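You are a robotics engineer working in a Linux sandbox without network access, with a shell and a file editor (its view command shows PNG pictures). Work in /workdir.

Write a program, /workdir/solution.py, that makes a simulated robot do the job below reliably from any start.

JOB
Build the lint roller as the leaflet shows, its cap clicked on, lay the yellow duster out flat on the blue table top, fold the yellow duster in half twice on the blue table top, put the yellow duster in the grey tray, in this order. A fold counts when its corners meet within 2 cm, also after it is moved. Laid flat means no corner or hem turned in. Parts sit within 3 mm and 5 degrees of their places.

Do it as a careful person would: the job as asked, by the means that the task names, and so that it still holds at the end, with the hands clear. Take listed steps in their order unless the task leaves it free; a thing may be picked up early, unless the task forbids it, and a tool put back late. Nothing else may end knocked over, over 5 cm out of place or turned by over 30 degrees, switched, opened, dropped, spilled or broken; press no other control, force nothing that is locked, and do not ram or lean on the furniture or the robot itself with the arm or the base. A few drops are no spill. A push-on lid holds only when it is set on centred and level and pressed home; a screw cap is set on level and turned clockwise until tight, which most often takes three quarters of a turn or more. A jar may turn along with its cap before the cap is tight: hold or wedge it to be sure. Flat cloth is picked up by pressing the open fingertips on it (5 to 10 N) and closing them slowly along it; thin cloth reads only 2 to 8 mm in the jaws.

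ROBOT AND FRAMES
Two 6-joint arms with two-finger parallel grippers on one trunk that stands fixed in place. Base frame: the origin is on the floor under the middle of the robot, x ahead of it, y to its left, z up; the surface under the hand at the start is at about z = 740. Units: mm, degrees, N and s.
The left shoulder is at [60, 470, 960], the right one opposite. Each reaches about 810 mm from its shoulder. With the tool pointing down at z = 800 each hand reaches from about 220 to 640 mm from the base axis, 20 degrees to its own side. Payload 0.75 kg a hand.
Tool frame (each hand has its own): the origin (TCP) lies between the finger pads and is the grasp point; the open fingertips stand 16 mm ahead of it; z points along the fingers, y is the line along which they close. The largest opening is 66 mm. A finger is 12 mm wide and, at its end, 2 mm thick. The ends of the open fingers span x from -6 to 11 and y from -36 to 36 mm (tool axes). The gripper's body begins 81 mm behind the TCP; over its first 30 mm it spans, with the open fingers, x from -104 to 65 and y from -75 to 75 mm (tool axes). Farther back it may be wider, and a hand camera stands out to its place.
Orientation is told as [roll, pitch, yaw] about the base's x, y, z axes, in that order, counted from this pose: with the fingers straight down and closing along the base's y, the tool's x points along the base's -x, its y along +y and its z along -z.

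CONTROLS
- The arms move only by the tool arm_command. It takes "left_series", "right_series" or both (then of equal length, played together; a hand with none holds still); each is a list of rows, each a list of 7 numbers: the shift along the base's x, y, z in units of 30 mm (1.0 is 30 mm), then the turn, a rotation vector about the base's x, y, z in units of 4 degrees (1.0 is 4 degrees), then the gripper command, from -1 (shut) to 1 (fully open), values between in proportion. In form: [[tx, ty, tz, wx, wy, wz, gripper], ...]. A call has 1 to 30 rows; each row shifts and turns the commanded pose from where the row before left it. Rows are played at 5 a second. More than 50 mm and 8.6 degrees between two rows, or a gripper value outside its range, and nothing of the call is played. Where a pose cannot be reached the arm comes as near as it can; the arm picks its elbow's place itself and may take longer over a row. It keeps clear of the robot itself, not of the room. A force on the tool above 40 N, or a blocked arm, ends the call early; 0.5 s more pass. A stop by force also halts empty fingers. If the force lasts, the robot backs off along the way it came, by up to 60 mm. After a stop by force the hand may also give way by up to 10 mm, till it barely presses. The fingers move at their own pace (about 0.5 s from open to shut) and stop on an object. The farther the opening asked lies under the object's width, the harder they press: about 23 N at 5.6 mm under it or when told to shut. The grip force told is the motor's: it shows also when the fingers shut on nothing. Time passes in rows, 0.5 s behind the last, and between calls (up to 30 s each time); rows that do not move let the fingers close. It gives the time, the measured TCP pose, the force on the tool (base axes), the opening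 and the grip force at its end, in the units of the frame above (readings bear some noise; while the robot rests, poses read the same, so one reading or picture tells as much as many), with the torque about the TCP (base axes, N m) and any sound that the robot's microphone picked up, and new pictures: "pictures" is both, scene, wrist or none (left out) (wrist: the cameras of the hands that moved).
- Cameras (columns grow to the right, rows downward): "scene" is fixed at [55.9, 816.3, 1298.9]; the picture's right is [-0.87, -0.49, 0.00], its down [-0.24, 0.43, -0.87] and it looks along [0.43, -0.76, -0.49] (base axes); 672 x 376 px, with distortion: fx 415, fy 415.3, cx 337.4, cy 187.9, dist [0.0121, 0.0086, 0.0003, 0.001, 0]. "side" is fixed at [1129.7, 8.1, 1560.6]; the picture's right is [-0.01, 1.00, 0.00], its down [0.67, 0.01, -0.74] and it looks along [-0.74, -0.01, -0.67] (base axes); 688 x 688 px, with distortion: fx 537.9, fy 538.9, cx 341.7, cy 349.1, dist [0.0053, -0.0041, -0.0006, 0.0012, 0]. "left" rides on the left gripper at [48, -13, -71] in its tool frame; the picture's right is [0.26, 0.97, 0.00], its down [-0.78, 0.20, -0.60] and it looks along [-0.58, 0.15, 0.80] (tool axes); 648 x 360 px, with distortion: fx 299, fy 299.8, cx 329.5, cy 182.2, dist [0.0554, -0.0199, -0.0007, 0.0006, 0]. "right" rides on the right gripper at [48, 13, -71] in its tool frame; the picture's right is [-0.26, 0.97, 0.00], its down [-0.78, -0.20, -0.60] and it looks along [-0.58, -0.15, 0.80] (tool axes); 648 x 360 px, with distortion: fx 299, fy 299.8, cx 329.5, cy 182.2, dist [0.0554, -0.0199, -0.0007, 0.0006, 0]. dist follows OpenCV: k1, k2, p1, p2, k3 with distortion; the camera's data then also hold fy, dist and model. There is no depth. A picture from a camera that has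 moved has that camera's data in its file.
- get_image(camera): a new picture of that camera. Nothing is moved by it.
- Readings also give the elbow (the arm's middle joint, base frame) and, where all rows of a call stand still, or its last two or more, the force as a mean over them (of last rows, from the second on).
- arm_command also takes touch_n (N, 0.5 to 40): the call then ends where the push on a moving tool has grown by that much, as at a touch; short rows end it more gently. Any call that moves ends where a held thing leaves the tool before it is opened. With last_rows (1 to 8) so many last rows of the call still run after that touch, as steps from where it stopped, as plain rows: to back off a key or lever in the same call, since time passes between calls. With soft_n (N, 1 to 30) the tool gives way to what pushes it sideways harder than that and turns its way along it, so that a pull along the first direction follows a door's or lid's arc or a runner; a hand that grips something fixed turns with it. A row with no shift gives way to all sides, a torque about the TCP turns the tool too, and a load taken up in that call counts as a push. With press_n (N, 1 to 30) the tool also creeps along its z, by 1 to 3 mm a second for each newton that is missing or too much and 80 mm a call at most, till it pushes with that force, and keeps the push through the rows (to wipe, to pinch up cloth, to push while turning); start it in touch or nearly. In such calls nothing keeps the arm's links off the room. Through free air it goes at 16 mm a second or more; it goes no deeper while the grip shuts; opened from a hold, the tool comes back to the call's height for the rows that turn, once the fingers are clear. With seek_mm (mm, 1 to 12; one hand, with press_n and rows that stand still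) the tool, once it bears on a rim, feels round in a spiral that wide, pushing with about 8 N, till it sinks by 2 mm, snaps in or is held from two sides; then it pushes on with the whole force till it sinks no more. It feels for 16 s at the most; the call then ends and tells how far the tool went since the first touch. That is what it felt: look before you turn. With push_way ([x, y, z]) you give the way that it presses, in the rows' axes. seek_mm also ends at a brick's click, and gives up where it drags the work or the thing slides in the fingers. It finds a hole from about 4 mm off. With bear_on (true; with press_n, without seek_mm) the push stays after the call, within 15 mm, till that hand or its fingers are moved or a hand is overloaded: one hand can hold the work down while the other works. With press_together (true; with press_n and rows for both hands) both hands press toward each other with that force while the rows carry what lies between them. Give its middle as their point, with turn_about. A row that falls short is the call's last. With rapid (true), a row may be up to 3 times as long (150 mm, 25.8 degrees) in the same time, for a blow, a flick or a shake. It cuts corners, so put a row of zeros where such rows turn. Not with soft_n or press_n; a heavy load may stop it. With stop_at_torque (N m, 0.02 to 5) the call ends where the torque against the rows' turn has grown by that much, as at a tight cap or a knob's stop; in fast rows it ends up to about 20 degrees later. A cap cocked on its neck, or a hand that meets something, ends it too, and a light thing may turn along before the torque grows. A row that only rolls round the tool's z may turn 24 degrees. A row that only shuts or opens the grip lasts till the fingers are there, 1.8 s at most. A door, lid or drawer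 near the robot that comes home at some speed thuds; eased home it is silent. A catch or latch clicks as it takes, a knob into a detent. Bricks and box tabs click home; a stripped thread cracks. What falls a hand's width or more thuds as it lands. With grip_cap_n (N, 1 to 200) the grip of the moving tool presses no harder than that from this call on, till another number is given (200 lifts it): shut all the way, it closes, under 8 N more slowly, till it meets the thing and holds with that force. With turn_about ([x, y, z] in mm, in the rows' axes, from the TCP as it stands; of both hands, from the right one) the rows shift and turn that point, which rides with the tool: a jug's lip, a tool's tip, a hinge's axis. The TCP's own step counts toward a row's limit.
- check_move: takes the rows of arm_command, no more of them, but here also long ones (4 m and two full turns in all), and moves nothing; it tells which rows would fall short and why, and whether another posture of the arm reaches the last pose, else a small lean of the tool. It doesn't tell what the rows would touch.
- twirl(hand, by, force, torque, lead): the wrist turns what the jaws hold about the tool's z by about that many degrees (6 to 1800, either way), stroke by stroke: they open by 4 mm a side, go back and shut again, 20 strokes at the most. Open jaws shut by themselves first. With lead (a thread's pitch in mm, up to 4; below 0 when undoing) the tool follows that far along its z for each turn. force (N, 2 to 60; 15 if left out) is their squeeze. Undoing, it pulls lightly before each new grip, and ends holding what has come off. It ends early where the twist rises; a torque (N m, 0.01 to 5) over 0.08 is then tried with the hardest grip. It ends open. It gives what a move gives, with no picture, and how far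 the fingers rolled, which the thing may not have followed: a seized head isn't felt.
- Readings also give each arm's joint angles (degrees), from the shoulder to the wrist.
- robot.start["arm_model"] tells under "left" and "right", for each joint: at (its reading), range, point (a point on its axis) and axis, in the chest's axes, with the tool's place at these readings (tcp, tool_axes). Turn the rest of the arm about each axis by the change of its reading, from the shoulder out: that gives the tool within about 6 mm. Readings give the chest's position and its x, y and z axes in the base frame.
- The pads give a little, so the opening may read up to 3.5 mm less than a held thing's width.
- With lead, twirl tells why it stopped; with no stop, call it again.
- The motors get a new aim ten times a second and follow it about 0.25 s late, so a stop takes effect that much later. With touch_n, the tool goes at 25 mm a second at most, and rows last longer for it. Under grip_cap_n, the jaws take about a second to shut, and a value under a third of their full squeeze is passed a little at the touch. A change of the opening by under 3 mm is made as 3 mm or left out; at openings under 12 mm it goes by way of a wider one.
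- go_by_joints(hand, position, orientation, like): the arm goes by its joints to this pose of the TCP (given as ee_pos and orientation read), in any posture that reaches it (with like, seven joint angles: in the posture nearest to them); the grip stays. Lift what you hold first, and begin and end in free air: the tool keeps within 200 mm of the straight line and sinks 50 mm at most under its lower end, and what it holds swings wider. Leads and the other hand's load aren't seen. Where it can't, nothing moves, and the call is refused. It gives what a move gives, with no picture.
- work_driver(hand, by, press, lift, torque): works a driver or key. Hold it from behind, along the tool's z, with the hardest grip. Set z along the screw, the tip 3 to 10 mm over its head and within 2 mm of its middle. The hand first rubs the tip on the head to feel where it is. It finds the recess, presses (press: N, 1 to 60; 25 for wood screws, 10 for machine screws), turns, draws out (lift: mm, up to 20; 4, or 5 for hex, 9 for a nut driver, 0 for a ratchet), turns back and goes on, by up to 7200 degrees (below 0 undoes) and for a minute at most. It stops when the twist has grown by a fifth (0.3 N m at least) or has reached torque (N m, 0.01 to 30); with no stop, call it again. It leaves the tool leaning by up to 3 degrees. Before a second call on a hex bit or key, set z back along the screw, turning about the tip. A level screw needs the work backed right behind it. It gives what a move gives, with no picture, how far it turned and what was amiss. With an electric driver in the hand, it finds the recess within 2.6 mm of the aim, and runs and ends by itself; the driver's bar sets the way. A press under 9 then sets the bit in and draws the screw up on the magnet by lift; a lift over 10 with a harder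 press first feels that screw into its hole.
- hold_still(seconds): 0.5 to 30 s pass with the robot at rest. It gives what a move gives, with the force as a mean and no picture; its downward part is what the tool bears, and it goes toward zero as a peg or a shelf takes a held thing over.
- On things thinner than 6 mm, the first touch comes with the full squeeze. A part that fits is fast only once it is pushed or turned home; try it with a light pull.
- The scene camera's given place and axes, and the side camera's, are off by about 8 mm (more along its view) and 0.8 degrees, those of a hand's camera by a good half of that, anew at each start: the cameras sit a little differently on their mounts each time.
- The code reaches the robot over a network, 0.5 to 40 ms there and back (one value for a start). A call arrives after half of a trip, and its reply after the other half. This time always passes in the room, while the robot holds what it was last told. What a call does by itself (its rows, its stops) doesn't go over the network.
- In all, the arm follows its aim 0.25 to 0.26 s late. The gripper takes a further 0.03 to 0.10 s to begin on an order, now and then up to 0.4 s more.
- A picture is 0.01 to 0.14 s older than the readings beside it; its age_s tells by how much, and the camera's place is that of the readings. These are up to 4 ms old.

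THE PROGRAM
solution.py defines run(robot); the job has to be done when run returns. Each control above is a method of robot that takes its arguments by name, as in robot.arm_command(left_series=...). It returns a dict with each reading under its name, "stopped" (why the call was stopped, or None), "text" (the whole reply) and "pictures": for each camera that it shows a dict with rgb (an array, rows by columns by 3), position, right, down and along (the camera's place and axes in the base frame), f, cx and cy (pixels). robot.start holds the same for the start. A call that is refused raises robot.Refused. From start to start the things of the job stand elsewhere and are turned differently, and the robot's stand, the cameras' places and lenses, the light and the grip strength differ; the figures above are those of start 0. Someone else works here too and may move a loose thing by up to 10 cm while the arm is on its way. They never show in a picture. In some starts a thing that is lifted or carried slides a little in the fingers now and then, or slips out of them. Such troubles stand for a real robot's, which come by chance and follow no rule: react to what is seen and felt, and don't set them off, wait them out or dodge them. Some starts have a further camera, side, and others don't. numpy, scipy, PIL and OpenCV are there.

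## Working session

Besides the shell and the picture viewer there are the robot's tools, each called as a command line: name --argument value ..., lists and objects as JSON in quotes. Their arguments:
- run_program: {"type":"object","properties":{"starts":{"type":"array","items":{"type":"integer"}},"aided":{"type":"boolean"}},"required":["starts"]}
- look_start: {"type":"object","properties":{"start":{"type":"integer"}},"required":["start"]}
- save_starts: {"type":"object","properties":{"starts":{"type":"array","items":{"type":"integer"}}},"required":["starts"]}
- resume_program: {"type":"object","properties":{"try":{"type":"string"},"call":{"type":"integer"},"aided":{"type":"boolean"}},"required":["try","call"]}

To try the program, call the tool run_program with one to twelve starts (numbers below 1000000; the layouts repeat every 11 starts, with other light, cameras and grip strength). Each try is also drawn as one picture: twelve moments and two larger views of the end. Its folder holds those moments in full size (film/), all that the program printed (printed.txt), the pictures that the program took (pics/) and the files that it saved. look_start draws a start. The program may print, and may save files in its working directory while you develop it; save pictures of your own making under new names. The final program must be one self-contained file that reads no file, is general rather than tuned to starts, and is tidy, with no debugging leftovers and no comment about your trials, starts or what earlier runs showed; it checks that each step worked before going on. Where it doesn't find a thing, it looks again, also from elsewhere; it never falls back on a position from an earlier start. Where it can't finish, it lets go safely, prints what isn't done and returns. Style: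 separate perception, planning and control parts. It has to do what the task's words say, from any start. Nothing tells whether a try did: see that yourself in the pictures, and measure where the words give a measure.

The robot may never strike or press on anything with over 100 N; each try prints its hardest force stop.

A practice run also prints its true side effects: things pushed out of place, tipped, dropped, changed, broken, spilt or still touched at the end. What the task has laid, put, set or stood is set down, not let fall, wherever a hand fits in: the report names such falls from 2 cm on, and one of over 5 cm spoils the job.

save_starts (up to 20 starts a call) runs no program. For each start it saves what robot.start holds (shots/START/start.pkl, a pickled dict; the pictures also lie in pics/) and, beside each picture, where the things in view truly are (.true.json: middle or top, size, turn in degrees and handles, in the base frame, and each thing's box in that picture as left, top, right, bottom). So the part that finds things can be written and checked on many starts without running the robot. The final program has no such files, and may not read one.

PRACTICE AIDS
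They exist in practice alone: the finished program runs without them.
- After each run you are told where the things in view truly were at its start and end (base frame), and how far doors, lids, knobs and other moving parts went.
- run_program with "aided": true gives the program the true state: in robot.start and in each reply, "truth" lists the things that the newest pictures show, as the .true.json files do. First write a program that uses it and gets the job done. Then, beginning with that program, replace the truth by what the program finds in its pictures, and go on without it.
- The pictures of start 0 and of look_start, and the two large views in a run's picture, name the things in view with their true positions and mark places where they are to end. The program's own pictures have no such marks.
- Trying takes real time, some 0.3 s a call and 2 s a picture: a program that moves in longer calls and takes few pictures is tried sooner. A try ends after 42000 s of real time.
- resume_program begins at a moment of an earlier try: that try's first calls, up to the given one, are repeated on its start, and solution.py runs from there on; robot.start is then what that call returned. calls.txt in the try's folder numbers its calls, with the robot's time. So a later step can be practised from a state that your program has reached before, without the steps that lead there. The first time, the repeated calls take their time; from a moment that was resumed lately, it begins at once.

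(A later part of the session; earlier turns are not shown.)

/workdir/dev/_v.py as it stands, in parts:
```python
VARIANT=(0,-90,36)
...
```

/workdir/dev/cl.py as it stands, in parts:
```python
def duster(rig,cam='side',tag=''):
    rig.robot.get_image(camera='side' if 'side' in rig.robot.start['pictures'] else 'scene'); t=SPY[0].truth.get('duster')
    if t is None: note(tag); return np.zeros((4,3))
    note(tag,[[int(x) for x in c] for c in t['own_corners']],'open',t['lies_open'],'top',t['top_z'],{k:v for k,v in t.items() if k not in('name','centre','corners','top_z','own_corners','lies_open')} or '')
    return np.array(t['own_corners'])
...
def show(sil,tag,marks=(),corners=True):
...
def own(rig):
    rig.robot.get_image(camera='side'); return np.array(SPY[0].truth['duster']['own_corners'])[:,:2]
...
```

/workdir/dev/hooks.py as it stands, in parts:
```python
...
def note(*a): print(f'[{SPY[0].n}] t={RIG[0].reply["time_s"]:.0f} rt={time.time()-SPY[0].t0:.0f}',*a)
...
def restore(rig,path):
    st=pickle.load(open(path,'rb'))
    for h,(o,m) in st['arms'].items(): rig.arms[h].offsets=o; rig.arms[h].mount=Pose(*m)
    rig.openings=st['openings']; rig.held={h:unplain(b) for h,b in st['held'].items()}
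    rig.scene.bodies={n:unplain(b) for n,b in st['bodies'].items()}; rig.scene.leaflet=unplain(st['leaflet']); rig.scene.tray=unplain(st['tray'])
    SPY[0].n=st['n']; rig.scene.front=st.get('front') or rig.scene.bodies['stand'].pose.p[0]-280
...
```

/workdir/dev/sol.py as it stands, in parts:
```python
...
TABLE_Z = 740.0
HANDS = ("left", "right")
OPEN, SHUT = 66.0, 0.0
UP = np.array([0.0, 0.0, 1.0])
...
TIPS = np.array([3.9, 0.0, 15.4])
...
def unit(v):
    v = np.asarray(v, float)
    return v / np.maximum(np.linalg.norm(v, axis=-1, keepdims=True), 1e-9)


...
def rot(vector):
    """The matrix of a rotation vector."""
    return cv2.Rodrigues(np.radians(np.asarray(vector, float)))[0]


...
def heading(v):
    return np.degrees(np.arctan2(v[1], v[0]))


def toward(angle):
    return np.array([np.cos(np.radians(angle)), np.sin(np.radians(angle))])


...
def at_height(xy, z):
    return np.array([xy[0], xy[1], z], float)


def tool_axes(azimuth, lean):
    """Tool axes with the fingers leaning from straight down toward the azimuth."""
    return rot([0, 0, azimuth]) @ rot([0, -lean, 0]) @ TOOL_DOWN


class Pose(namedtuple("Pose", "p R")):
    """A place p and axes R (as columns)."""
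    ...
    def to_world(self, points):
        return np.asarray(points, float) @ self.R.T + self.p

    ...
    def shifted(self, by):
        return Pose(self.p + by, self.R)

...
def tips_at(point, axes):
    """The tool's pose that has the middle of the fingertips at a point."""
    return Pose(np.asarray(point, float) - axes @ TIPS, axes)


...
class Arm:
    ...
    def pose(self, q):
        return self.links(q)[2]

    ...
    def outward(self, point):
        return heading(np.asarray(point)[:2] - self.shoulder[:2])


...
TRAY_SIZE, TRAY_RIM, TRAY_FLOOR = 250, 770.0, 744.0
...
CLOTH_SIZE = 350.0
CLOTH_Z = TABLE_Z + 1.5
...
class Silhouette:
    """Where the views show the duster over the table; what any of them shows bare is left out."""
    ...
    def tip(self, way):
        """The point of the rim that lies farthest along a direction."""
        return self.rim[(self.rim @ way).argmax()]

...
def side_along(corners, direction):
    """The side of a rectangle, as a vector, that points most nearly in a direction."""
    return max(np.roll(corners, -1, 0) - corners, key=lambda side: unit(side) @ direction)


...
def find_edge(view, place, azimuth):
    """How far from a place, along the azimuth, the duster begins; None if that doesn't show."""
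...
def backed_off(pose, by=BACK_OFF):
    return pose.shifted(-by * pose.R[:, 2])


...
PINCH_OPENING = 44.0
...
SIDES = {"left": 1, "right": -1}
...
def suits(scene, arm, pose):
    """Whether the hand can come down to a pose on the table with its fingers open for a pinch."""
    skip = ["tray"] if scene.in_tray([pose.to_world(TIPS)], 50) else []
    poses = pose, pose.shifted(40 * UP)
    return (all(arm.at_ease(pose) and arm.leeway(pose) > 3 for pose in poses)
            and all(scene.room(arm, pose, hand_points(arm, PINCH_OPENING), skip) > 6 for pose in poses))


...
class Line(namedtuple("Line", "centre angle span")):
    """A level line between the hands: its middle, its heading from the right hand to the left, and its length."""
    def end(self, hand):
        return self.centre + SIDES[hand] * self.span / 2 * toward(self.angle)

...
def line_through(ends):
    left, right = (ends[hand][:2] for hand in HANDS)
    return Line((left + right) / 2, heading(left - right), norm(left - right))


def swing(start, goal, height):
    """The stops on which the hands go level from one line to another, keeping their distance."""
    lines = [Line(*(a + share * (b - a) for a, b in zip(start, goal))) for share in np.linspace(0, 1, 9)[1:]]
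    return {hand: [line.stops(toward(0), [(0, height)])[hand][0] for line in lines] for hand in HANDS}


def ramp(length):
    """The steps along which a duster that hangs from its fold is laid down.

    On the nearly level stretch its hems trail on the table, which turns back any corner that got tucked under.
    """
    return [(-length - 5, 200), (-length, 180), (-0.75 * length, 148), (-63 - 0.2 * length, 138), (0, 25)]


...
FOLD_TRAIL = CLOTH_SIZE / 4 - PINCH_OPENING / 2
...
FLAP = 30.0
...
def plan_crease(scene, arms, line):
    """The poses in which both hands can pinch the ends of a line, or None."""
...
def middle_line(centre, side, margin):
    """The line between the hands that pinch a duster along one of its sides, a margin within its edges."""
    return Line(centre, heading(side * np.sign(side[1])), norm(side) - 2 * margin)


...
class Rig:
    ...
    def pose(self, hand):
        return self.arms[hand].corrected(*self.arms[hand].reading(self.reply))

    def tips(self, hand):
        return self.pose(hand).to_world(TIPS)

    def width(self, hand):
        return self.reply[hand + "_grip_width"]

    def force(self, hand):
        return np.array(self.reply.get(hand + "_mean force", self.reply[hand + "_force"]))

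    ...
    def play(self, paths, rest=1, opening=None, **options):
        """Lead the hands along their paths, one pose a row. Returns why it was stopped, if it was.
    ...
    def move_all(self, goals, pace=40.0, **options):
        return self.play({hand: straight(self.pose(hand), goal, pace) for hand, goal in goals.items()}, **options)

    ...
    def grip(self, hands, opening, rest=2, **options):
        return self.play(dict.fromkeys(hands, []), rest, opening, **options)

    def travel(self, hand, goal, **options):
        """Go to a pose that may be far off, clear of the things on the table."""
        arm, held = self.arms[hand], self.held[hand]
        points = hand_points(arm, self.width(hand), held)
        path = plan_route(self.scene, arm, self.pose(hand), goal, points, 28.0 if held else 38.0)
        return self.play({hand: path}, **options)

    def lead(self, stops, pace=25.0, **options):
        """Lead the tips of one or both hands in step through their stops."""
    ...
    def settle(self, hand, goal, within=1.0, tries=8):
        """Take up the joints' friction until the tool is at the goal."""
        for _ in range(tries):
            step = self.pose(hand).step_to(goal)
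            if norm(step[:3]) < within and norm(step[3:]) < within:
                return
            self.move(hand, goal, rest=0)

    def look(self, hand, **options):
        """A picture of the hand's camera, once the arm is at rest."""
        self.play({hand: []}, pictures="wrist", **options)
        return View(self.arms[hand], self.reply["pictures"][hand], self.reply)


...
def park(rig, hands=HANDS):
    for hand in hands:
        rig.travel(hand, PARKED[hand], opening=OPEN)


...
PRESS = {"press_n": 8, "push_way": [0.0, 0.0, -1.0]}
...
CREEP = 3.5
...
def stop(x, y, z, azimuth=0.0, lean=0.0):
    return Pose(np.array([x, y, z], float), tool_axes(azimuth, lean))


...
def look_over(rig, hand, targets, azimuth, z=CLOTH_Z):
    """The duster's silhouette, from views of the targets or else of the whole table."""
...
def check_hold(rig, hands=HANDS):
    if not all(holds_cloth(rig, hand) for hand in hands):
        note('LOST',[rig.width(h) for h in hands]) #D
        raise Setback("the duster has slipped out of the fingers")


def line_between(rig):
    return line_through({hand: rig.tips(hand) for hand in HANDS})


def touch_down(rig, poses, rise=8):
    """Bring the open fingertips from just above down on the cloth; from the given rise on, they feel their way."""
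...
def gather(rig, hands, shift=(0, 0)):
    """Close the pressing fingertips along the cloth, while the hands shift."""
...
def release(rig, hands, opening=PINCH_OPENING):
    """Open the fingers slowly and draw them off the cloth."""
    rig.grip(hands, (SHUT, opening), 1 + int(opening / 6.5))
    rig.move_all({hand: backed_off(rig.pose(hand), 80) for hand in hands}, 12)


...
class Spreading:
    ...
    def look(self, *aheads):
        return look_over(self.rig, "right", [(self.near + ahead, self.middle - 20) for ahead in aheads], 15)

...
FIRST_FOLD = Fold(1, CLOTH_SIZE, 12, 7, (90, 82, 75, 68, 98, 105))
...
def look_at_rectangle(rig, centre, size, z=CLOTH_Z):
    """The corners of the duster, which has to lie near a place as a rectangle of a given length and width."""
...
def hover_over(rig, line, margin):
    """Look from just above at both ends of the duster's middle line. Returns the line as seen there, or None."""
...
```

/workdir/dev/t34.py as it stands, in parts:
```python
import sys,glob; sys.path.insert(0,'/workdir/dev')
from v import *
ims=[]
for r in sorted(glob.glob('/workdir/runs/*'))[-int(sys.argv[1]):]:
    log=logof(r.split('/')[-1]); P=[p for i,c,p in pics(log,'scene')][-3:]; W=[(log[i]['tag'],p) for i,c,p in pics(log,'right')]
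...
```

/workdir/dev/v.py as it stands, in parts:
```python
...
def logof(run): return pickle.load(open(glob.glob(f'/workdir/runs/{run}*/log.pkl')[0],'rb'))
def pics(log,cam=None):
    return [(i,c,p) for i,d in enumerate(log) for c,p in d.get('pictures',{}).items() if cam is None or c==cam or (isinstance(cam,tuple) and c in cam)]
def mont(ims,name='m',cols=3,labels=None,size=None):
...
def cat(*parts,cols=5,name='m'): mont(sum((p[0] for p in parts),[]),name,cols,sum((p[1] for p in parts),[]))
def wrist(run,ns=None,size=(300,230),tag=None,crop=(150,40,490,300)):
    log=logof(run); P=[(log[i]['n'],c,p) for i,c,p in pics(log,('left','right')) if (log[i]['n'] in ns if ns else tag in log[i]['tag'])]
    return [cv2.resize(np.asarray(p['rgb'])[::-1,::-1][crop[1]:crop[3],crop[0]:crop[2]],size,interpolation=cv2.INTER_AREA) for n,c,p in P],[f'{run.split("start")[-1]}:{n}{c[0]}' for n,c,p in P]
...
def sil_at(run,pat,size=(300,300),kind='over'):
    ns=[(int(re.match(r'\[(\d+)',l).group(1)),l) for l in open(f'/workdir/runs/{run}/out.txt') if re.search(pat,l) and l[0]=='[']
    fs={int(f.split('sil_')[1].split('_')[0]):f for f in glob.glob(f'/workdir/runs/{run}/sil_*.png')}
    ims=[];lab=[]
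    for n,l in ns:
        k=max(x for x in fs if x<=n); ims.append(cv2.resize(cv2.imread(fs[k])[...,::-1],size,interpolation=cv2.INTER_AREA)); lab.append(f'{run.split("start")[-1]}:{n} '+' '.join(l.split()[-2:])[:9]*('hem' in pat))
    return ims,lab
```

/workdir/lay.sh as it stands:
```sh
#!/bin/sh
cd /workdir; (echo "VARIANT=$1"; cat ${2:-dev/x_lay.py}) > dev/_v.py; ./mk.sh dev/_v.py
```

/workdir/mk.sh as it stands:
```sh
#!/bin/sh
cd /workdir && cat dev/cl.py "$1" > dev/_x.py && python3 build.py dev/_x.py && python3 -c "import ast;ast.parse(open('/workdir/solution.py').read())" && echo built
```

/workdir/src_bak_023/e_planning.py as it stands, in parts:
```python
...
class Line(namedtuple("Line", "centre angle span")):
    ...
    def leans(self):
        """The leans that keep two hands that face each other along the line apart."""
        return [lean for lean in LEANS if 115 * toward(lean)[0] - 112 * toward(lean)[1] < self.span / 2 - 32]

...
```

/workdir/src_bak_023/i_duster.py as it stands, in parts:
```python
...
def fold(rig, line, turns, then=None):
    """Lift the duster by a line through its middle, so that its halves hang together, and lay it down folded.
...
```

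```bash
cd /workdir && cat dev/hooks.py | sed -n 1,36p; cat > dev/x_edge.py <<'E'
def edge_pose(rig,hand,edge,inward,flap,opening,tilt,az,lean=0):
    axes=rot(tilt*at_height(toward(heading(inward)-90),0))@tool_axes(az,lean)
    return tips_at(at_height(edge+(flap-opening/2)*inward,TABLE_Z),axes)
def edge_pinch(rig,poses,inward,opening,share=1.0,rows=12):
    for h,p in poses.items(): rig.travel(h,p.shifted(45*UP),opening=opening)
    ps={hand: pose.shifted(at_height(-CREEP*toward(rig.arms[hand].outward(pose.p)),8)) for hand,pose in poses.items()}
    for more in (16,4): rig.move_all({h:p.shifted(more*UP) for h,p in ps.items()},8,rest=0)
    for h,p in ps.items(): rig.settle(h,p,1.5,3)
    rig.grip(ps,opening,10,grip_cap_n=200,**PRESS)
    for h in ps: rig.look(h,**PRESS); note('down',h,rig.tips(h),rig.pose(h).p-poses[h].p,rig.force(h)[2])
    for a,b in ((1,.5),(.5,0)):
        paths={h:[rig.pose(h).shifted(s*share*opening/4*at_height(inward,0)) for s in np.linspace(0,1,rows//2+1)[1:]] for h in ps}
        rig.play(paths,0,(a*opening,b*opening),**PRESS)
        if b: 
            for h in ps: rig.look(h,**PRESS)
        duster(rig,tag='closing')
    rig.grip(ps,SHUT)
    for h in ps: rig.look(h); note('shut',h,rig.tips(h),'w',rig.width(h))
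def main(rig,spy):
    restore(rig,'/workdir/runs/036_start58/ck_flat.pkl')
    c=own(rig); near=c[np.argsort(c[:,0])[:2]]; near=near[np.argsort(-near[:,1])]; far=c[np.argsort(c[:,0])[2:]]; far=far[np.argsort(-far[:,1])]
    inward=toward(heading(near[0]-near[1])-90); along=toward(heading(inward)+90)
    V=VARIANT
    poses={h:edge_pose(rig,h,near[k]-SIDES[h]*V['margin']*along,inward,V['flap'][k],V['open'],V['tilt'][k],heading(inward)-90*SIDES[h]) for k,h in enumerate(HANDS)}
    note({h:(p.to_world(TIPS),suits(rig.scene,rig.arms[h],p)) for h,p in poses.items()})
    edge_pinch(rig,poses,inward,V['open'])
    rig.move_all({h:rig.pose(h).shifted(30*UP) for h in HANDS},8)
    duster(rig,tag='up')
    for h in HANDS: rig.look(h); note('up',h,rig.tips(h),'w',rig.width(h))
    a={h:rig.tips(h)[:2] for h in HANDS}
    goal={h:far[k]-SIDES[h]*V['margin']*along-V['short']*inward for k,h in enumerate(HANDS)}
    rig.lead({h:[Pose(at_height(a[h]+s*(goal[h]-a[h]),TABLE_Z+z),tool_axes(heading(inward)-90*SIDES[h],0)) for s,z in ((.15,90),(.45,140),(.75,110),(.93,50),(1,15))] for h in HANDS},15)
    duster(rig,tag='carried')
    for h in HANDS: rig.look(h); note('over',h,rig.tips(h),'w',rig.width(h))
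    release(rig,HANDS,30)
    park(rig)
    duster(rig,tag='end')
    look_over(rig,'right',[(480,-50)],15)
E
./lay.sh "dict(margin=14,flap=(34,34),open=44,tilt=(2,5),short=12)" dev/x_edge.py
```

```text
# ---------------- development hooks (never in the final file) ----------------
import sys, pickle, time, traceback, os
np.set_printoptions(suppress=True, linewidth=200, precision=1)
NAMES={'lint roller handle':'stand','bearing ring':'ring','roller drum':'drum','fresh lint roll':'roll','roller end cap':'cap','roller cover':'cover','yellow duster':'duster','grey tray':'tray','leaflet':'leaflet'}
class Spy:
    def __init__(s, robot):
        s.r=robot; s.start=robot.start; s.Refused=robot.Refused; s.log=[]; s.truth={}; s.n=0; s.t0=time.time(); s.keep('start',{},robot.start)
    def keep(s,name,kw,r):
        d={k:v for k,v in r.items() if k!='text'}; d['call']=name; d['n']=s.n; d['kw']=kw
        f=sys._getframe(2); tags=[]
        while f and f.f_code.co_name!='run': tags.append(f.f_code.co_name); f=f.f_back
        d['tag']='/'.join(tags[::-1])
        if RIG[0] is not None: d['arms']={h:(a.offsets.copy(),tuple(a.mount)) for h,a in RIG[0].arms.items()}
        s.log.append(d)
        for t in r.get('truth',[]):
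            if t['name'] in NAMES: s.truth[NAMES[t['name']]]=t
        if r.get('stopped') or r.get('heard'): print(f'  [{s.n}] {d["tag"]} stop:',r.get('stopped'),'| sound:',r.get('heard'))
    def __getattr__(s,name):
        def call(**kw):
            r=getattr(s.r,name)(**kw); s.n+=1; s.keep(name,kw,r); return r
        return call
RIG=[None]; SPY=[None]
def note(*a): print(f'[{SPY[0].n}] t={RIG[0].reply["time_s"]:.0f} rt={time.time()-SPY[0].t0:.0f}',*a)
def plain(x):
    if isinstance(x,Body): return ('B',x.name,tuple(x.pose))
    if isinstance(x,Pose): return ('P',tuple(x))
    return x
def unplain(x):
    if isinstance(x,tuple) and isinstance(x[0],str): return Body(x[1],Pose(*x[2])) if x[0]=='B' else Pose(*x[1])
    return x
def checkpoint(rig,name):
    st=dict(n=SPY[0].n,arms={h:(a.offsets,tuple(a.mount)) for h,a in rig.arms.items()},openings=dict(rig.openings),held={h:plain(b) for h,b in rig.held.items()},
            bodies={n:plain(b) for n,b in rig.scene.bodies.items()},leaflet=plain(rig.scene.leaflet),tray=plain(rig.scene.tray),front=rig.scene.front)
    pickle.dump(st,open(f'ck_{name}.pkl','wb')); note('checkpoint',name)
built
```

resume_program --try "036_start58" --call 703 --aided true

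```text
start 58: the program ran to its end; ended at 1125 s after 37 calls; force stops 0; side effects: none; picture: runs/037_start58/film.png
truly, at the start (base frame, mm): roller drum middle [322.0, 168.0, 784.0], turned -48.0 degrees; bearing ring middle [306.0, 338.0, 746.0], turned -147.0 degrees; fresh lint roll middle [402.0, 222.0, 790.0], turned 15.0 degrees; roller cover middle [610.0, 371.0, 802.0], turned -35.0 degrees; roller end cap middle [212.0, 192.0, 749.0], turned 137.0 degrees; yellow duster middle [517.0, -117.0, 762.0], its own corners [[605.0, -31.0, 768.0], [506.0, -91.0, 741.0], [398.0, -151.0, 741.0], [585.0, -128.0, 768.0]], 20% lying open; blue table top top [560.0, -45.0, 740.0], turned -90.0 degrees; tray top [390.0, -390.0, 744.0], turned -90.0 degrees; lint roller handle middle [490.0, 225.0, 849.0], turned -90.0 degrees
truly, at the end (base frame, mm): roller cover middle [488.0, 224.0, 903.0], turned 15.0 degrees; yellow duster middle [402.0, -47.0, 742.0], its own corners [[582.0, 127.0, 745.0], [573.0, -223.0, 743.0], [222.0, -223.0, 741.0], [228.0, 133.0, 741.0]], 100% lying open; blue table top top [560.0, -45.0, 740.0], turned -90.0 degrees; tray top [390.0, -390.0, 744.0], turned -90.0 degrees; lint roller handle middle [489.0, 225.0, 849.0], turned -90.0 degrees; grey tray middle [390.0, -390.0, 755.0], turned -90.0 degrees
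```

```bash
cd /workdir; cut -c1-220 runs/037_start58/out.txt; python3 - <<'E'
import sys,re; sys.path.insert(0,'dev')
from v import *
cat(wrist('037_start58',tag='main',size=(380,290)),cols=4)
E
```

```text
[704] t=1073 rt=1 {'left': (array([240.7, 118.8, 740. ]), False), 'right': (array([ 234.3, -209.2,  740. ]), False)}
[715] t=1089 rt=12 down left [238.1 121.9 747.1] [-2.6  3.1  7.1] 10.1
[716] t=1090 rt=13 down right [ 232.2 -212.1  748.8] [-1.9 -3.   8.8] 12.1
[720] t=1093 rt=22 closing [[582, 126, 746], [574, -223, 743], [222, -223, 741], [228, 133, 741]] open 1.0 top 749.0 
[722] t=1095 rt=27 closing [[582, 126, 746], [574, -223, 743], [222, -223, 741], [228, 134, 741]] open 1.0 top 749.0 
[724] t=1097 rt=32 shut left [259.  123.3 743.3] w 0.0
[725] t=1098 rt=34 shut right [ 256.1 -211.   748.3] w 0.0
[727] t=1099 rt=37 up [[582, 126, 746], [574, -223, 743], [222, -223, 741], [228, 133, 741]] open 1.0 top 749.0 
[728] t=1100 rt=38 up left [259.5 124.  768.9] w 0.0
[729] t=1101 rt=39 up right [ 256.9 -211.2  777.1] w 0.0
[731] t=1107 rt=44 carried [[582, 126, 746], [574, -224, 744], [222, -223, 741], [228, 133, 741]] open 1.0 top 748.0 
[732] t=1108 rt=46 over left [566.3 107.2 749.9] w 0.0
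[733] t=1108 rt=48 over right [ 557.1 -204.4  745.1] w 0.0
[738] t=1121 rt=61 end [[582, 127, 745], [573, -223, 743], [222, -223, 741], [228, 133, 741]] open 1.0 top 749.0 
```

View /workdir/view/m.png

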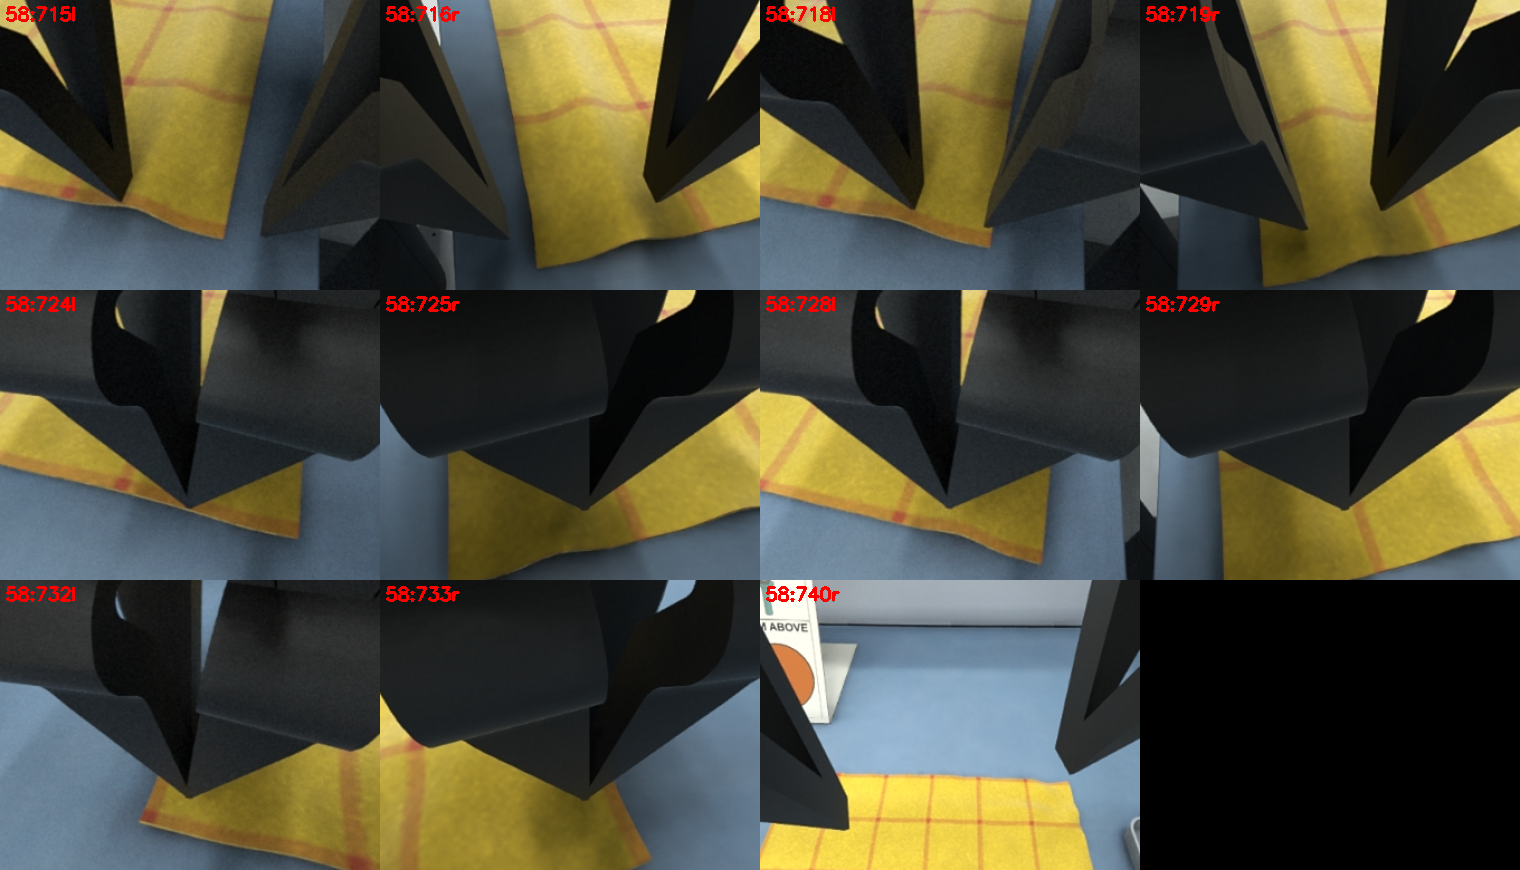

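```bash
cd /workdir && cat > dev/x_edge.py <<'E'
def edge_pose(rig,hand,edge,inward,flap,opening,tilt,az,lean=0):
    axes=rot(tilt*at_height(toward(heading(inward)-90),0))@tool_axes(az,lean)
    return tips_at(at_height(edge+(flap-opening/2)*inward,TABLE_Z),axes)
def edge_pinch(rig,poses,inward,opening,share=1.0,rows=12):
    for h,p in poses.items(): assert suits(rig.scene,rig.arms[h],p),h
    for h,p in poses.items(): rig.travel(h,p.shifted(45*UP),opening=opening)
    ps={hand: pose.shifted(at_height(-CREEP*toward(rig.arms[hand].outward(pose.p)),8)) for hand,pose in poses.items()}
    for more in (16,4): rig.move_all({h:p.shifted(more*UP) for h,p in ps.items()},8,rest=0)
    for h,p in ps.items(): rig.settle(h,p,1.5,3)
    rig.grip(ps,opening,10,grip_cap_n=200,**PRESS)
    for h in ps: rig.look(h,**PRESS); note('down',h,rig.tips(h),rig.pose(h).p-poses[h].p,rig.force(h)[2])
    for a,b in ((1,.67),(.67,.33),(.33,0)):
        paths={h:[rig.pose(h).shifted(s*share*opening/6*at_height(inward[h],0)) for s in np.linspace(0,1,rows//3+1)[1:]] for h in ps}
        rig.play(paths,0,(a*opening,b*opening),**PRESS)
        if b: 
            for h in ps: rig.look(h,**PRESS)
        duster(rig,tag='closing')
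    rig.grip(ps,SHUT)
    for h in ps: rig.look(h); note('shut',h,rig.tips(h),'w',rig.width(h))
def main(rig,spy):
    restore(rig,'/workdir/runs/036_start58/ck_flat.pkl')
    V=VARIANT
    inward={'left':toward(-91),'right':toward(90)}; edge={'left':np.array([390,130.]),'right':np.array([556,-223.])}
    poses={h:edge_pose(rig,h,edge[h],inward[h],V['flap'][k],V['open'],V['tilt'][k],0) for k,h in enumerate(HANDS)}
    edge_pinch(rig,poses,inward,V['open'])
    rig.move_all({h:rig.pose(h).shifted(40*UP) for h in HANDS},8)
    duster(rig,tag='up')
    for h in HANDS: rig.look(h); note('up',h,rig.tips(h),'w',rig.width(h))
E
./lay.sh "dict(flap=(34,34),open=44,tilt=(3,3))" dev/x_edge.py
```

```text
built
```

resume_program --try "036_start58" --call 703 --aided true

```text
start 58: the program ran to its end; ended at 1102 s after 27 calls; force stops 0; side effects: lr duster is still touched; picture: runs/038_start58/film.png
truly, at the start (base frame, mm): roller drum middle [322.0, 168.0, 784.0], turned -48.0 degrees; bearing ring middle [306.0, 338.0, 746.0], turned -147.0 degrees; fresh lint roll middle [402.0, 222.0, 790.0], turned 15.0 degrees; roller cover middle [610.0, 371.0, 802.0], turned -35.0 degrees; roller end cap middle [212.0, 192.0, 749.0], turned 137.0 degrees; yellow duster middle [517.0, -117.0, 762.0], its own corners [[605.0, -31.0, 768.0], [506.0, -91.0, 741.0], [398.0, -151.0, 741.0], [585.0, -128.0, 768.0]], 20% lying open; blue table top top [560.0, -45.0, 740.0], turned -90.0 degrees; tray top [390.0, -390.0, 744.0], turned -90.0 degrees; lint roller handle middle [490.0, 225.0, 849.0], turned -90.0 degrees
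truly, at the end (base frame, mm): roller cover middle [488.0, 224.0, 903.0], turned 15.0 degrees; yellow duster middle [407.0, -52.0, 744.0], its own corners [[576.0, 126.0, 743.0], [551.0, -185.0, 792.0], [232.0, -230.0, 741.0], [242.0, 128.0, 741.0]], 93% lying open; blue table top top [560.0, -45.0, 740.0], turned -90.0 degrees; tray top [390.0, -390.0, 744.0], turned -90.0 degrees; lint roller handle middle [489.0, 225.0, 849.0], turned -90.0 degrees; grey tray middle [390.0, -390.0, 755.0], turned -90.0 degrees; leaflet middle [764.0, 308.0, 873.0], turned -91.0 degrees
```

```bash
cd /workdir && cat > dev/last.py <<'E'
import sys,re,glob; sys.path.insert(0,'/workdir/dev')
from v import *
run=sorted(glob.glob('/workdir/runs/*'))[-1].split('/')[-1]
print(re.sub(r' t=\d+ rt=\d+','',''.join(l[:210].rstrip()+'\n' for l in open(f'/workdir/runs/{run}/out.txt'))))
log=logof(run); kinds=sys.argv[1].split(',') if len(sys.argv)>1 else ['left','right']
ims=[];lab=[]
for k in kinds:
    for i,c,p in pics(log,k):
        if log[i]['tag'].startswith('main') and 'gaze' not in log[i]['tag']:
            im=np.asarray(p['rgb']); im=im[::-1,::-1][40:300,150:490] if c in('left','right') else im[180:520,130:570] if c=='side' else im[60:320,150:490]
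            ims.append(cv2.resize(im,(300,230),interpolation=cv2.INTER_AREA)); lab.append(f'{log[i]["n"]}{c[0]}')
if ims: mont(ims,cols=5,labels=lab)
E
python3 dev/last.py
```

```text
[712] down left [387.3 121.6 741.8] [-2.5  3.6  1.9] 10.2
[713] down right [ 552.2 -212.5  741. ] [-3.8 -1.4  1. ] 10.7
[717] closing [[584, 124, 745], [571, -216, 746], [223, -219, 741], [231, 136, 741]] open 0.98 top 750.0
[721] closing [[581, 126, 744], [558, -191, 764], [224, -222, 741], [237, 136, 741]] open 0.96 top 764.0
[723] closing [[579, 127, 743], [559, -187, 772], [231, -228, 741], [243, 131, 741]] open 0.94 top 772.0
[725] shut left [395.2  97.9 741.9] w 2.0
[726] shut right [ 561.4 -192.   741.1] w 3.0
[728] up [[576, 126, 743], [551, -185, 791], [232, -230, 741], [242, 128, 741]] open 0.93 top 791.0
[729] up left [388.1  98.3 767.8] w 1.7
[730] up right [ 552.4 -190.5  761.5] w 2.0
```

View /workdir/view/m.png

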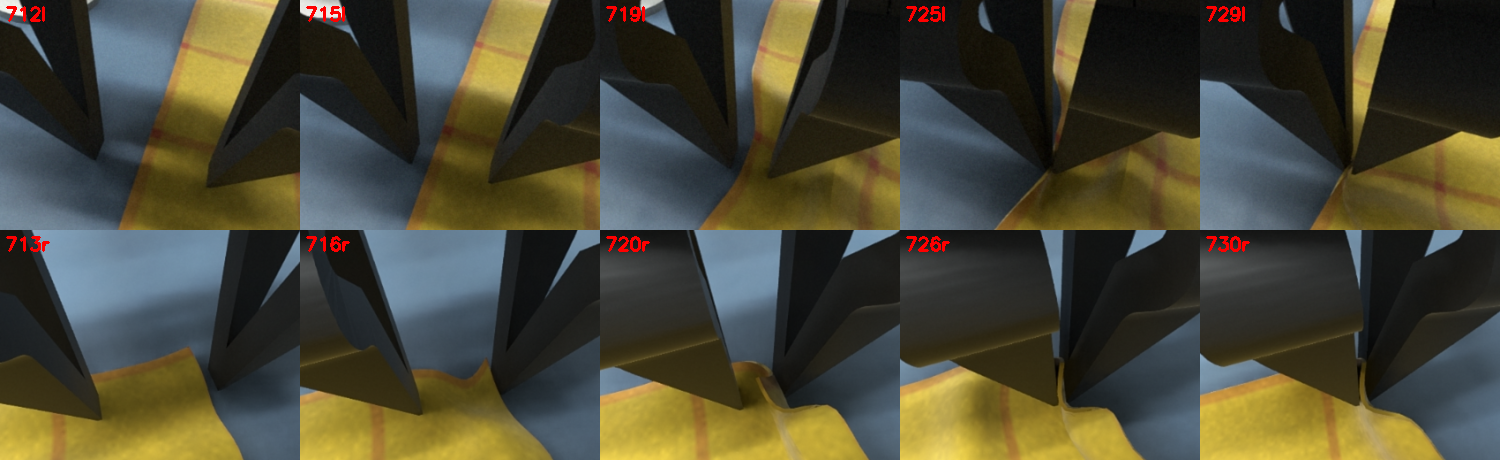

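```bash
cd /workdir && cp -r src src_bak_036 && cat > dev/x_f2.py <<'E'
def find_corner(view, guess, ways):
    edges=[find_edge(view, guess+12*a+16*b, heading(a)) for a,b in (ways,ways[::-1])]
    return None if None in edges else guess+sum((12+e)*a for e,a in zip(edges,ways))
def edge_axes(inward,layers,az,lean): return rot((1.7+1.3*layers)*at_height(toward(heading(inward)-90),0))@tool_axes(az,lean)
def first_fold(rig,V):
    centre=own(rig).mean(0); fold=FIRST_FOLD
    corners = look_at_rectangle(rig, centre, (CLOTH_SIZE, fold.width))
    line = hover_over(rig, middle_line(corners.mean(0), side_along(corners, toward(90)), fold.margin), fold.margin)
    poses = plan_crease(rig.scene, rig.arms, line._replace(centre=line.centre - fold.lead / 2 * toward(line.angle + 90)))
    touch_down(rig, poses); gather(rig, poses); check_hold(rig)
    way=toward(-90); laid=Line(np.array([V['xn']+175,V['yc']-FOLD_TRAIL]),180,line.span); steps=ramp(260)
    line, (back, height) = line_between(rig)._replace(span=line.span - 3), steps[0]
    rig.lead(line.stops(way, [(0, 60), (0, height)]), 15)
    skew=np.array([-V['skew']/265,0]); way=way-skew
    rig.lead(swing(line, laid._replace(centre=laid.centre + back * way), height), 20, rest=3)
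    rig.lead(laid.stops(way, steps[1:]), 15)
    release(rig, HANDS, 20); park(rig)
    return np.array([V['xn']+175,V['yc']])
def second_fold(rig,V,centre):
    corners=look_at_rectangle(rig,centre,(350,175))
    axis=side_along(corners,toward(0)); way=unit(axis); across=toward(heading(way)+90); M=V['margin']; leans=dict(zip(HANDS,V['leans']))
    near=corners[np.argsort(corners@way)[:2]]; near=dict(zip(HANDS,near[np.argsort(-near@across)]))
    def stance(h,c): return tips_at(at_height(c+(FLAP-22)*way-SIDES[h]*M*across,TABLE_Z),edge_axes(way,2,heading(way)-90*SIDES[h],leans[h]))
    for h in HANDS:
        note(h,suits(rig.scene,rig.arms[h],stance(h,near[h])))
        rig.travel(h,backed_off(stance(h,near[h]),42),opening=PINCH_OPENING)
        c=find_corner(rig.look(h),near[h],(way,-SIDES[h]*across)); note('corner',h,near[h],c)
        if c is not None: near[h]=c
    poses={h:stance(h,near[h]) for h in HANDS}
    touch_down(rig,poses,12)
    for h in HANDS: rig.look(h,**PRESS); note('down',h,rig.pose(h).p-poses[h].p)
    gather(rig,poses,22*way)
    for h in HANDS: rig.look(h); note('shut',h,rig.tips(h),rig.width(h))
    duster(rig,tag='gripped')
    def stops(line,steps,way): return {h:[Pose(at_height(line.end(h)+s*way,TABLE_Z+z),tool_axes(line.inward(h),leans[h])) for s,z in steps] for h in HANDS}
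    line=line_between(rig)
    rig.lead(stops(line,[(0,40),(-25,V['H']*.6),(-25,V['H'])],way),12)
    duster(rig,tag='drawn')
    rig.lead(stops(line,[(V['fwd'],145)],way),12)
    c=duster(rig,tag='upright'); note([rig.tips(h) for h in HANDS],[rig.width(h) for h in HANDS])
    views=[rig.look(h) for h in HANDS]
    sil=Silhouette(views,line.centre+[100,-160],line.centre+[400,160],1.0,CLOTH_Z+2); show(sil,'target')
    far=c[np.argsort(c[:,2])[:2],:2].mean(0); note('true far',far)
    ends={'left':far,'right':far-175*across}
    ends={h:sil.tip(unit(way+SIDES[h]*across)) for h in HANDS}; note('seen',ends)
    def goal(): 
        l=line_through(ends); w=toward(l.angle-90); return Line(l.centre-V['short']*w,l.angle,line.span),w
    g,w=goal()
    rig.lead(stops(g,[(-95,118),(-50,78),(-22,40)],w),12)
    duster(rig,tag='hover')
    for h in HANDS:
        c=find_corner(rig.look(h),ends[h],(-w,-SIDES[h]*across)); note('target',h,ends[h],c)
        if c is not None: ends[h]=c
    g,w=goal()
    rig.lead(stops(g,[(-8,22),(0,V['low'])],w),6)
    duster(rig,tag='landed')
    for h in HANDS: rig.look(h); note(h,rig.tips(h),g.end(h))
    rig.move_all({h:rig.pose(h).shifted(at_height(12*w,0)) for h in HANDS},2.5,rest=0,opening=(SHUT,24))
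    duster(rig,tag='opened')
    rig.move_all({h:backed_off(rig.pose(h),80) for h in HANDS},10)
    park(rig)
    return look_at_rectangle(rig,g.centre-60*w,(175,175),CLOTH_Z+6)
def transport(rig,V,corners):
    tray=rig.scene.tray; way=-tray.R[:2,1]
    ends=corners[np.argsort(corners@way)[2:]]; inward=unit(side_along(corners,-way)); az=heading(inward)-90
    pose=tips_at(at_height(ends.mean(0)+(V['flap3']-V['open3']/2)*inward,TABLE_Z),edge_axes(inward,4,az,0))
    note(suits(rig.scene,rig.arms['right'],pose))
    rig.travel('right',pose.shifted(50*UP),opening=PINCH_OPENING)
    touch_down(rig,{'right':pose},16); rig.look('right',**PRESS)
    gather(rig,['right'],22*inward); rig.look('right'); note('w',rig.width('right'))
    duster(rig,tag='scooped')
    a=rig.tips('right')[:2]; b=tray.p[:2]+(87.5-V['flap3']+10)*way; az=heading(way)+90
    rig.lead({'right':[stop(*(a+15*way),TABLE_Z+35,az),stop(*(a+45*way),TABLE_Z+58,az)]},8); rig.look('right'); duster(rig,tag='up')
    rig.lead({'right':[stop(*(b-110*way),TABLE_Z+58,az)]},12); duster(rig,tag='half')
    rig.lead({'right':[stop(*(b-60*way),TABLE_Z+45,az),stop(*b,TABLE_Z+22,az)]},12); duster(rig,tag='in'); rig.look('right')
    release(rig,['right'],30)
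    look_at_rectangle(rig,tray.p[:2],(175,175),TRAY_FLOOR+8)
def main(rig,spy):
    restore(rig,'/workdir/runs/036_start58/ck_flat.pkl')
    V=dict(xn=264,yc=-110,skew=45,margin=16,leans=(36,32),H=170,fwd=30,short=30,low=12,flap3=34,open3=44); V.update(VARIANT)
    transport(rig,V,second_fold(rig,V,first_fold(rig,V)))
E
./lay.sh "{}" dev/x_f2.py
```

```text
built
```

resume_program --try "036_start58" --call 703 --aided true

```text
start 58: the program ran to its end; ended at 1248 s after 105 calls; force stops 0; side effects: none; picture: runs/039_start58/film.png
truly, at the start (base frame, mm): roller drum middle [322.0, 168.0, 784.0], turned -48.0 degrees; bearing ring middle [306.0, 338.0, 746.0], turned -147.0 degrees; fresh lint roll middle [402.0, 222.0, 790.0], turned 15.0 degrees; roller cover middle [610.0, 371.0, 802.0], turned -35.0 degrees; roller end cap middle [212.0, 192.0, 749.0], turned 137.0 degrees; yellow duster middle [517.0, -117.0, 762.0], its own corners [[605.0, -31.0, 768.0], [506.0, -91.0, 741.0], [398.0, -151.0, 741.0], [585.0, -128.0, 768.0]], 20% lying open; blue table top top [560.0, -45.0, 740.0], turned -90.0 degrees; tray top [390.0, -390.0, 744.0], turned -90.0 degrees; lint roller handle middle [490.0, 225.0, 849.0], turned -90.0 degrees
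truly, at the end (base frame, mm): roller cover middle [488.0, 224.0, 903.0], turned 15.0 degrees; yellow duster middle [392.0, -391.0, 751.0], its own corners [[489.0, -315.0, 745.0], [465.0, -290.0, 747.0], [476.0, -304.0, 747.0], [447.0, -317.0, 762.0]], 26% lying open; blue table top top [560.0, -45.0, 740.0], turned -90.0 degrees; tray top [390.0, -390.0, 744.0], turned -90.0 degrees; grey tray middle [390.0, -390.0, 755.0], turned -90.0 degrees; lint roller handle middle [489.0, 225.0, 849.0], turned -90.0 degrees
```

```bash
cd /workdir && python3 dev/last.py left,right,side
```

```text
[711] RECT (350.0, 350.0) sides [348.8 351.8 354.6 357.1] faults [2.7 4.4] [[582, 126, 746], [574, -223, 743], [222, -223, 741], [229, 133, 741]] open 1.0 top 749.0
[711] GAPS [349.1 352.  353.1 356.1 495.7 501.4]
[713] hover left -12.5 -6.5 0.120
[715] hover right -16.0 4.0 0.124
[738] RECT (350, 175) sides [356.3 178.  360.6 174. ] faults [10.7  7. ] [[260, -20, 744], [613, -13, 743], [623, -27, 743], [265, -26, 741]] open 0.5 top 761.0
[738] GAPS [  8.4  17.2 348.2 353.1 358.  363.1]
[738] left False
[740] corner left [259.9 -20.2] [257.9 -27.7]
[740] right False
[743] corner right [ 260.6 -194.2] [ 263.  -183.1]
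[753] down left [ 2.9 -1.   6.6]
[754] down right [-3.9 -4.8  5. ]
[757] shut left [285.7 -49.9 746.7] 2.0
[758] shut right [ 291.5 -162.9  745.3] 2.3
[759] gripped [[288, -44, 765], [606, -11, 743], [615, -25, 743], [289, -37, 750]] open 0.47 top 765.0
[761] drawn [[266, -38, 910], [512, -11, 743], [523, -25, 744], [266, -31, 895]] open 0.39 top 913.0
[763] upright [[322, -44, 909], [512, -12, 743], [523, -26, 743], [321, -38, 894]] open 0.32 top 909.0
[763] [array([317.9, -48.8, 890.6]), array([ 321.5, -164.2,  883.9])] [2.0, 2.3]
[765] true far [517.5 -19. ]
[765] seen {'left': array([507.7, -18.4]), 'right': array([ 539.7, -207.4])}
[767] hover [[464, -61, 794], [512, -11, 743], [523, -25, 743], [463, -55, 779]] open 0.26 top 794.0
[768] target left [507.7 -18.4] None
[769] target right [ 539.7 -207.4] None
[771] landed [[486, -59, 772], [510, -5, 743], [523, -19, 742], [485, -52, 757]] open 0.26 top 772.0
[772] left [482.5 -63.9 753.6] [484.6 -62.2]
[773] right [ 503.5 -172.5  751.9] [ 503.5 -173.7]
[775] opened [[510, -50, 780], [510, -4, 743], [523, -19, 742], [491, -48, 753]] open 0.26 top 780.0
[783] RECT (175, 175) sides [166.8 185.3 176.6 173.9] faults [11.3  8.1] [[514, -50, 778], [509, -3, 743], [522, -18, 743], [490, -42, 749]] open 0.26 top 778.0
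[783] GAPS [19.8 38.5 40.4 43.8 48.1 58.8]
[783] True
[792] w 3.6
[793] scooped [[517, -43, 775], [502, 3, 743], [516, -11, 742], [489, -37, 754]] open 0.24 top 777.0
[796] up [[524, -98, 771], [511, -52, 743], [524, -67, 742], [494, -90, 753]] open 0.23 top 811.0
[798] half [[496, -228, 741], [475, -198, 743], [486, -214, 742], [455, -220, 752]] open 0.23 top 830.0
[800] in [[489, -315, 745], [465, -291, 747], [476, -304, 747], [446, -317, 762]] open 0.25 top 792.0
[808] RECT (175, 175) sides [163.7 182.7 202.3 176.1] faults [27.2 16.4] [[489, -315, 745], [465, -290, 747], [476, -304, 747], [447, -317, 762]] open 0.26 top 781.0
[808] GAPS [17.1 17.8 34.7 35.1 35.7 45.4]
Traceback (most recent call last):
  File "solution.py", line 2396, in run
    try: main(rig,spy)
         ~~~~^^^^^^^^^
  File "solution.py", line 2508, in main
    transport(rig,V,second_fold(rig,V,first_fold(rig,V)))
    ~~~~~~~~~^^^^^^^^^^^^^^^^^^^^^^^^^^^^^^^^^^^^^^^^^^^^
  File "solution.py", line 2504, in transport
    look_at_rectangle(rig,tray.p[:2],(175,175),TRAY_FLOOR+8)
    ~~~~~~~~~~~~~~~~~^^^^^^^^^^^^^^^^^^^^^^^^^^^^^^^^^^^^^^^
  File "solution.py", line 2157, in look_at_rectangle
    raise Setback("the duster doesn't lie as it should")
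<run_path>.Setback: the duster doesn't lie as it should
```

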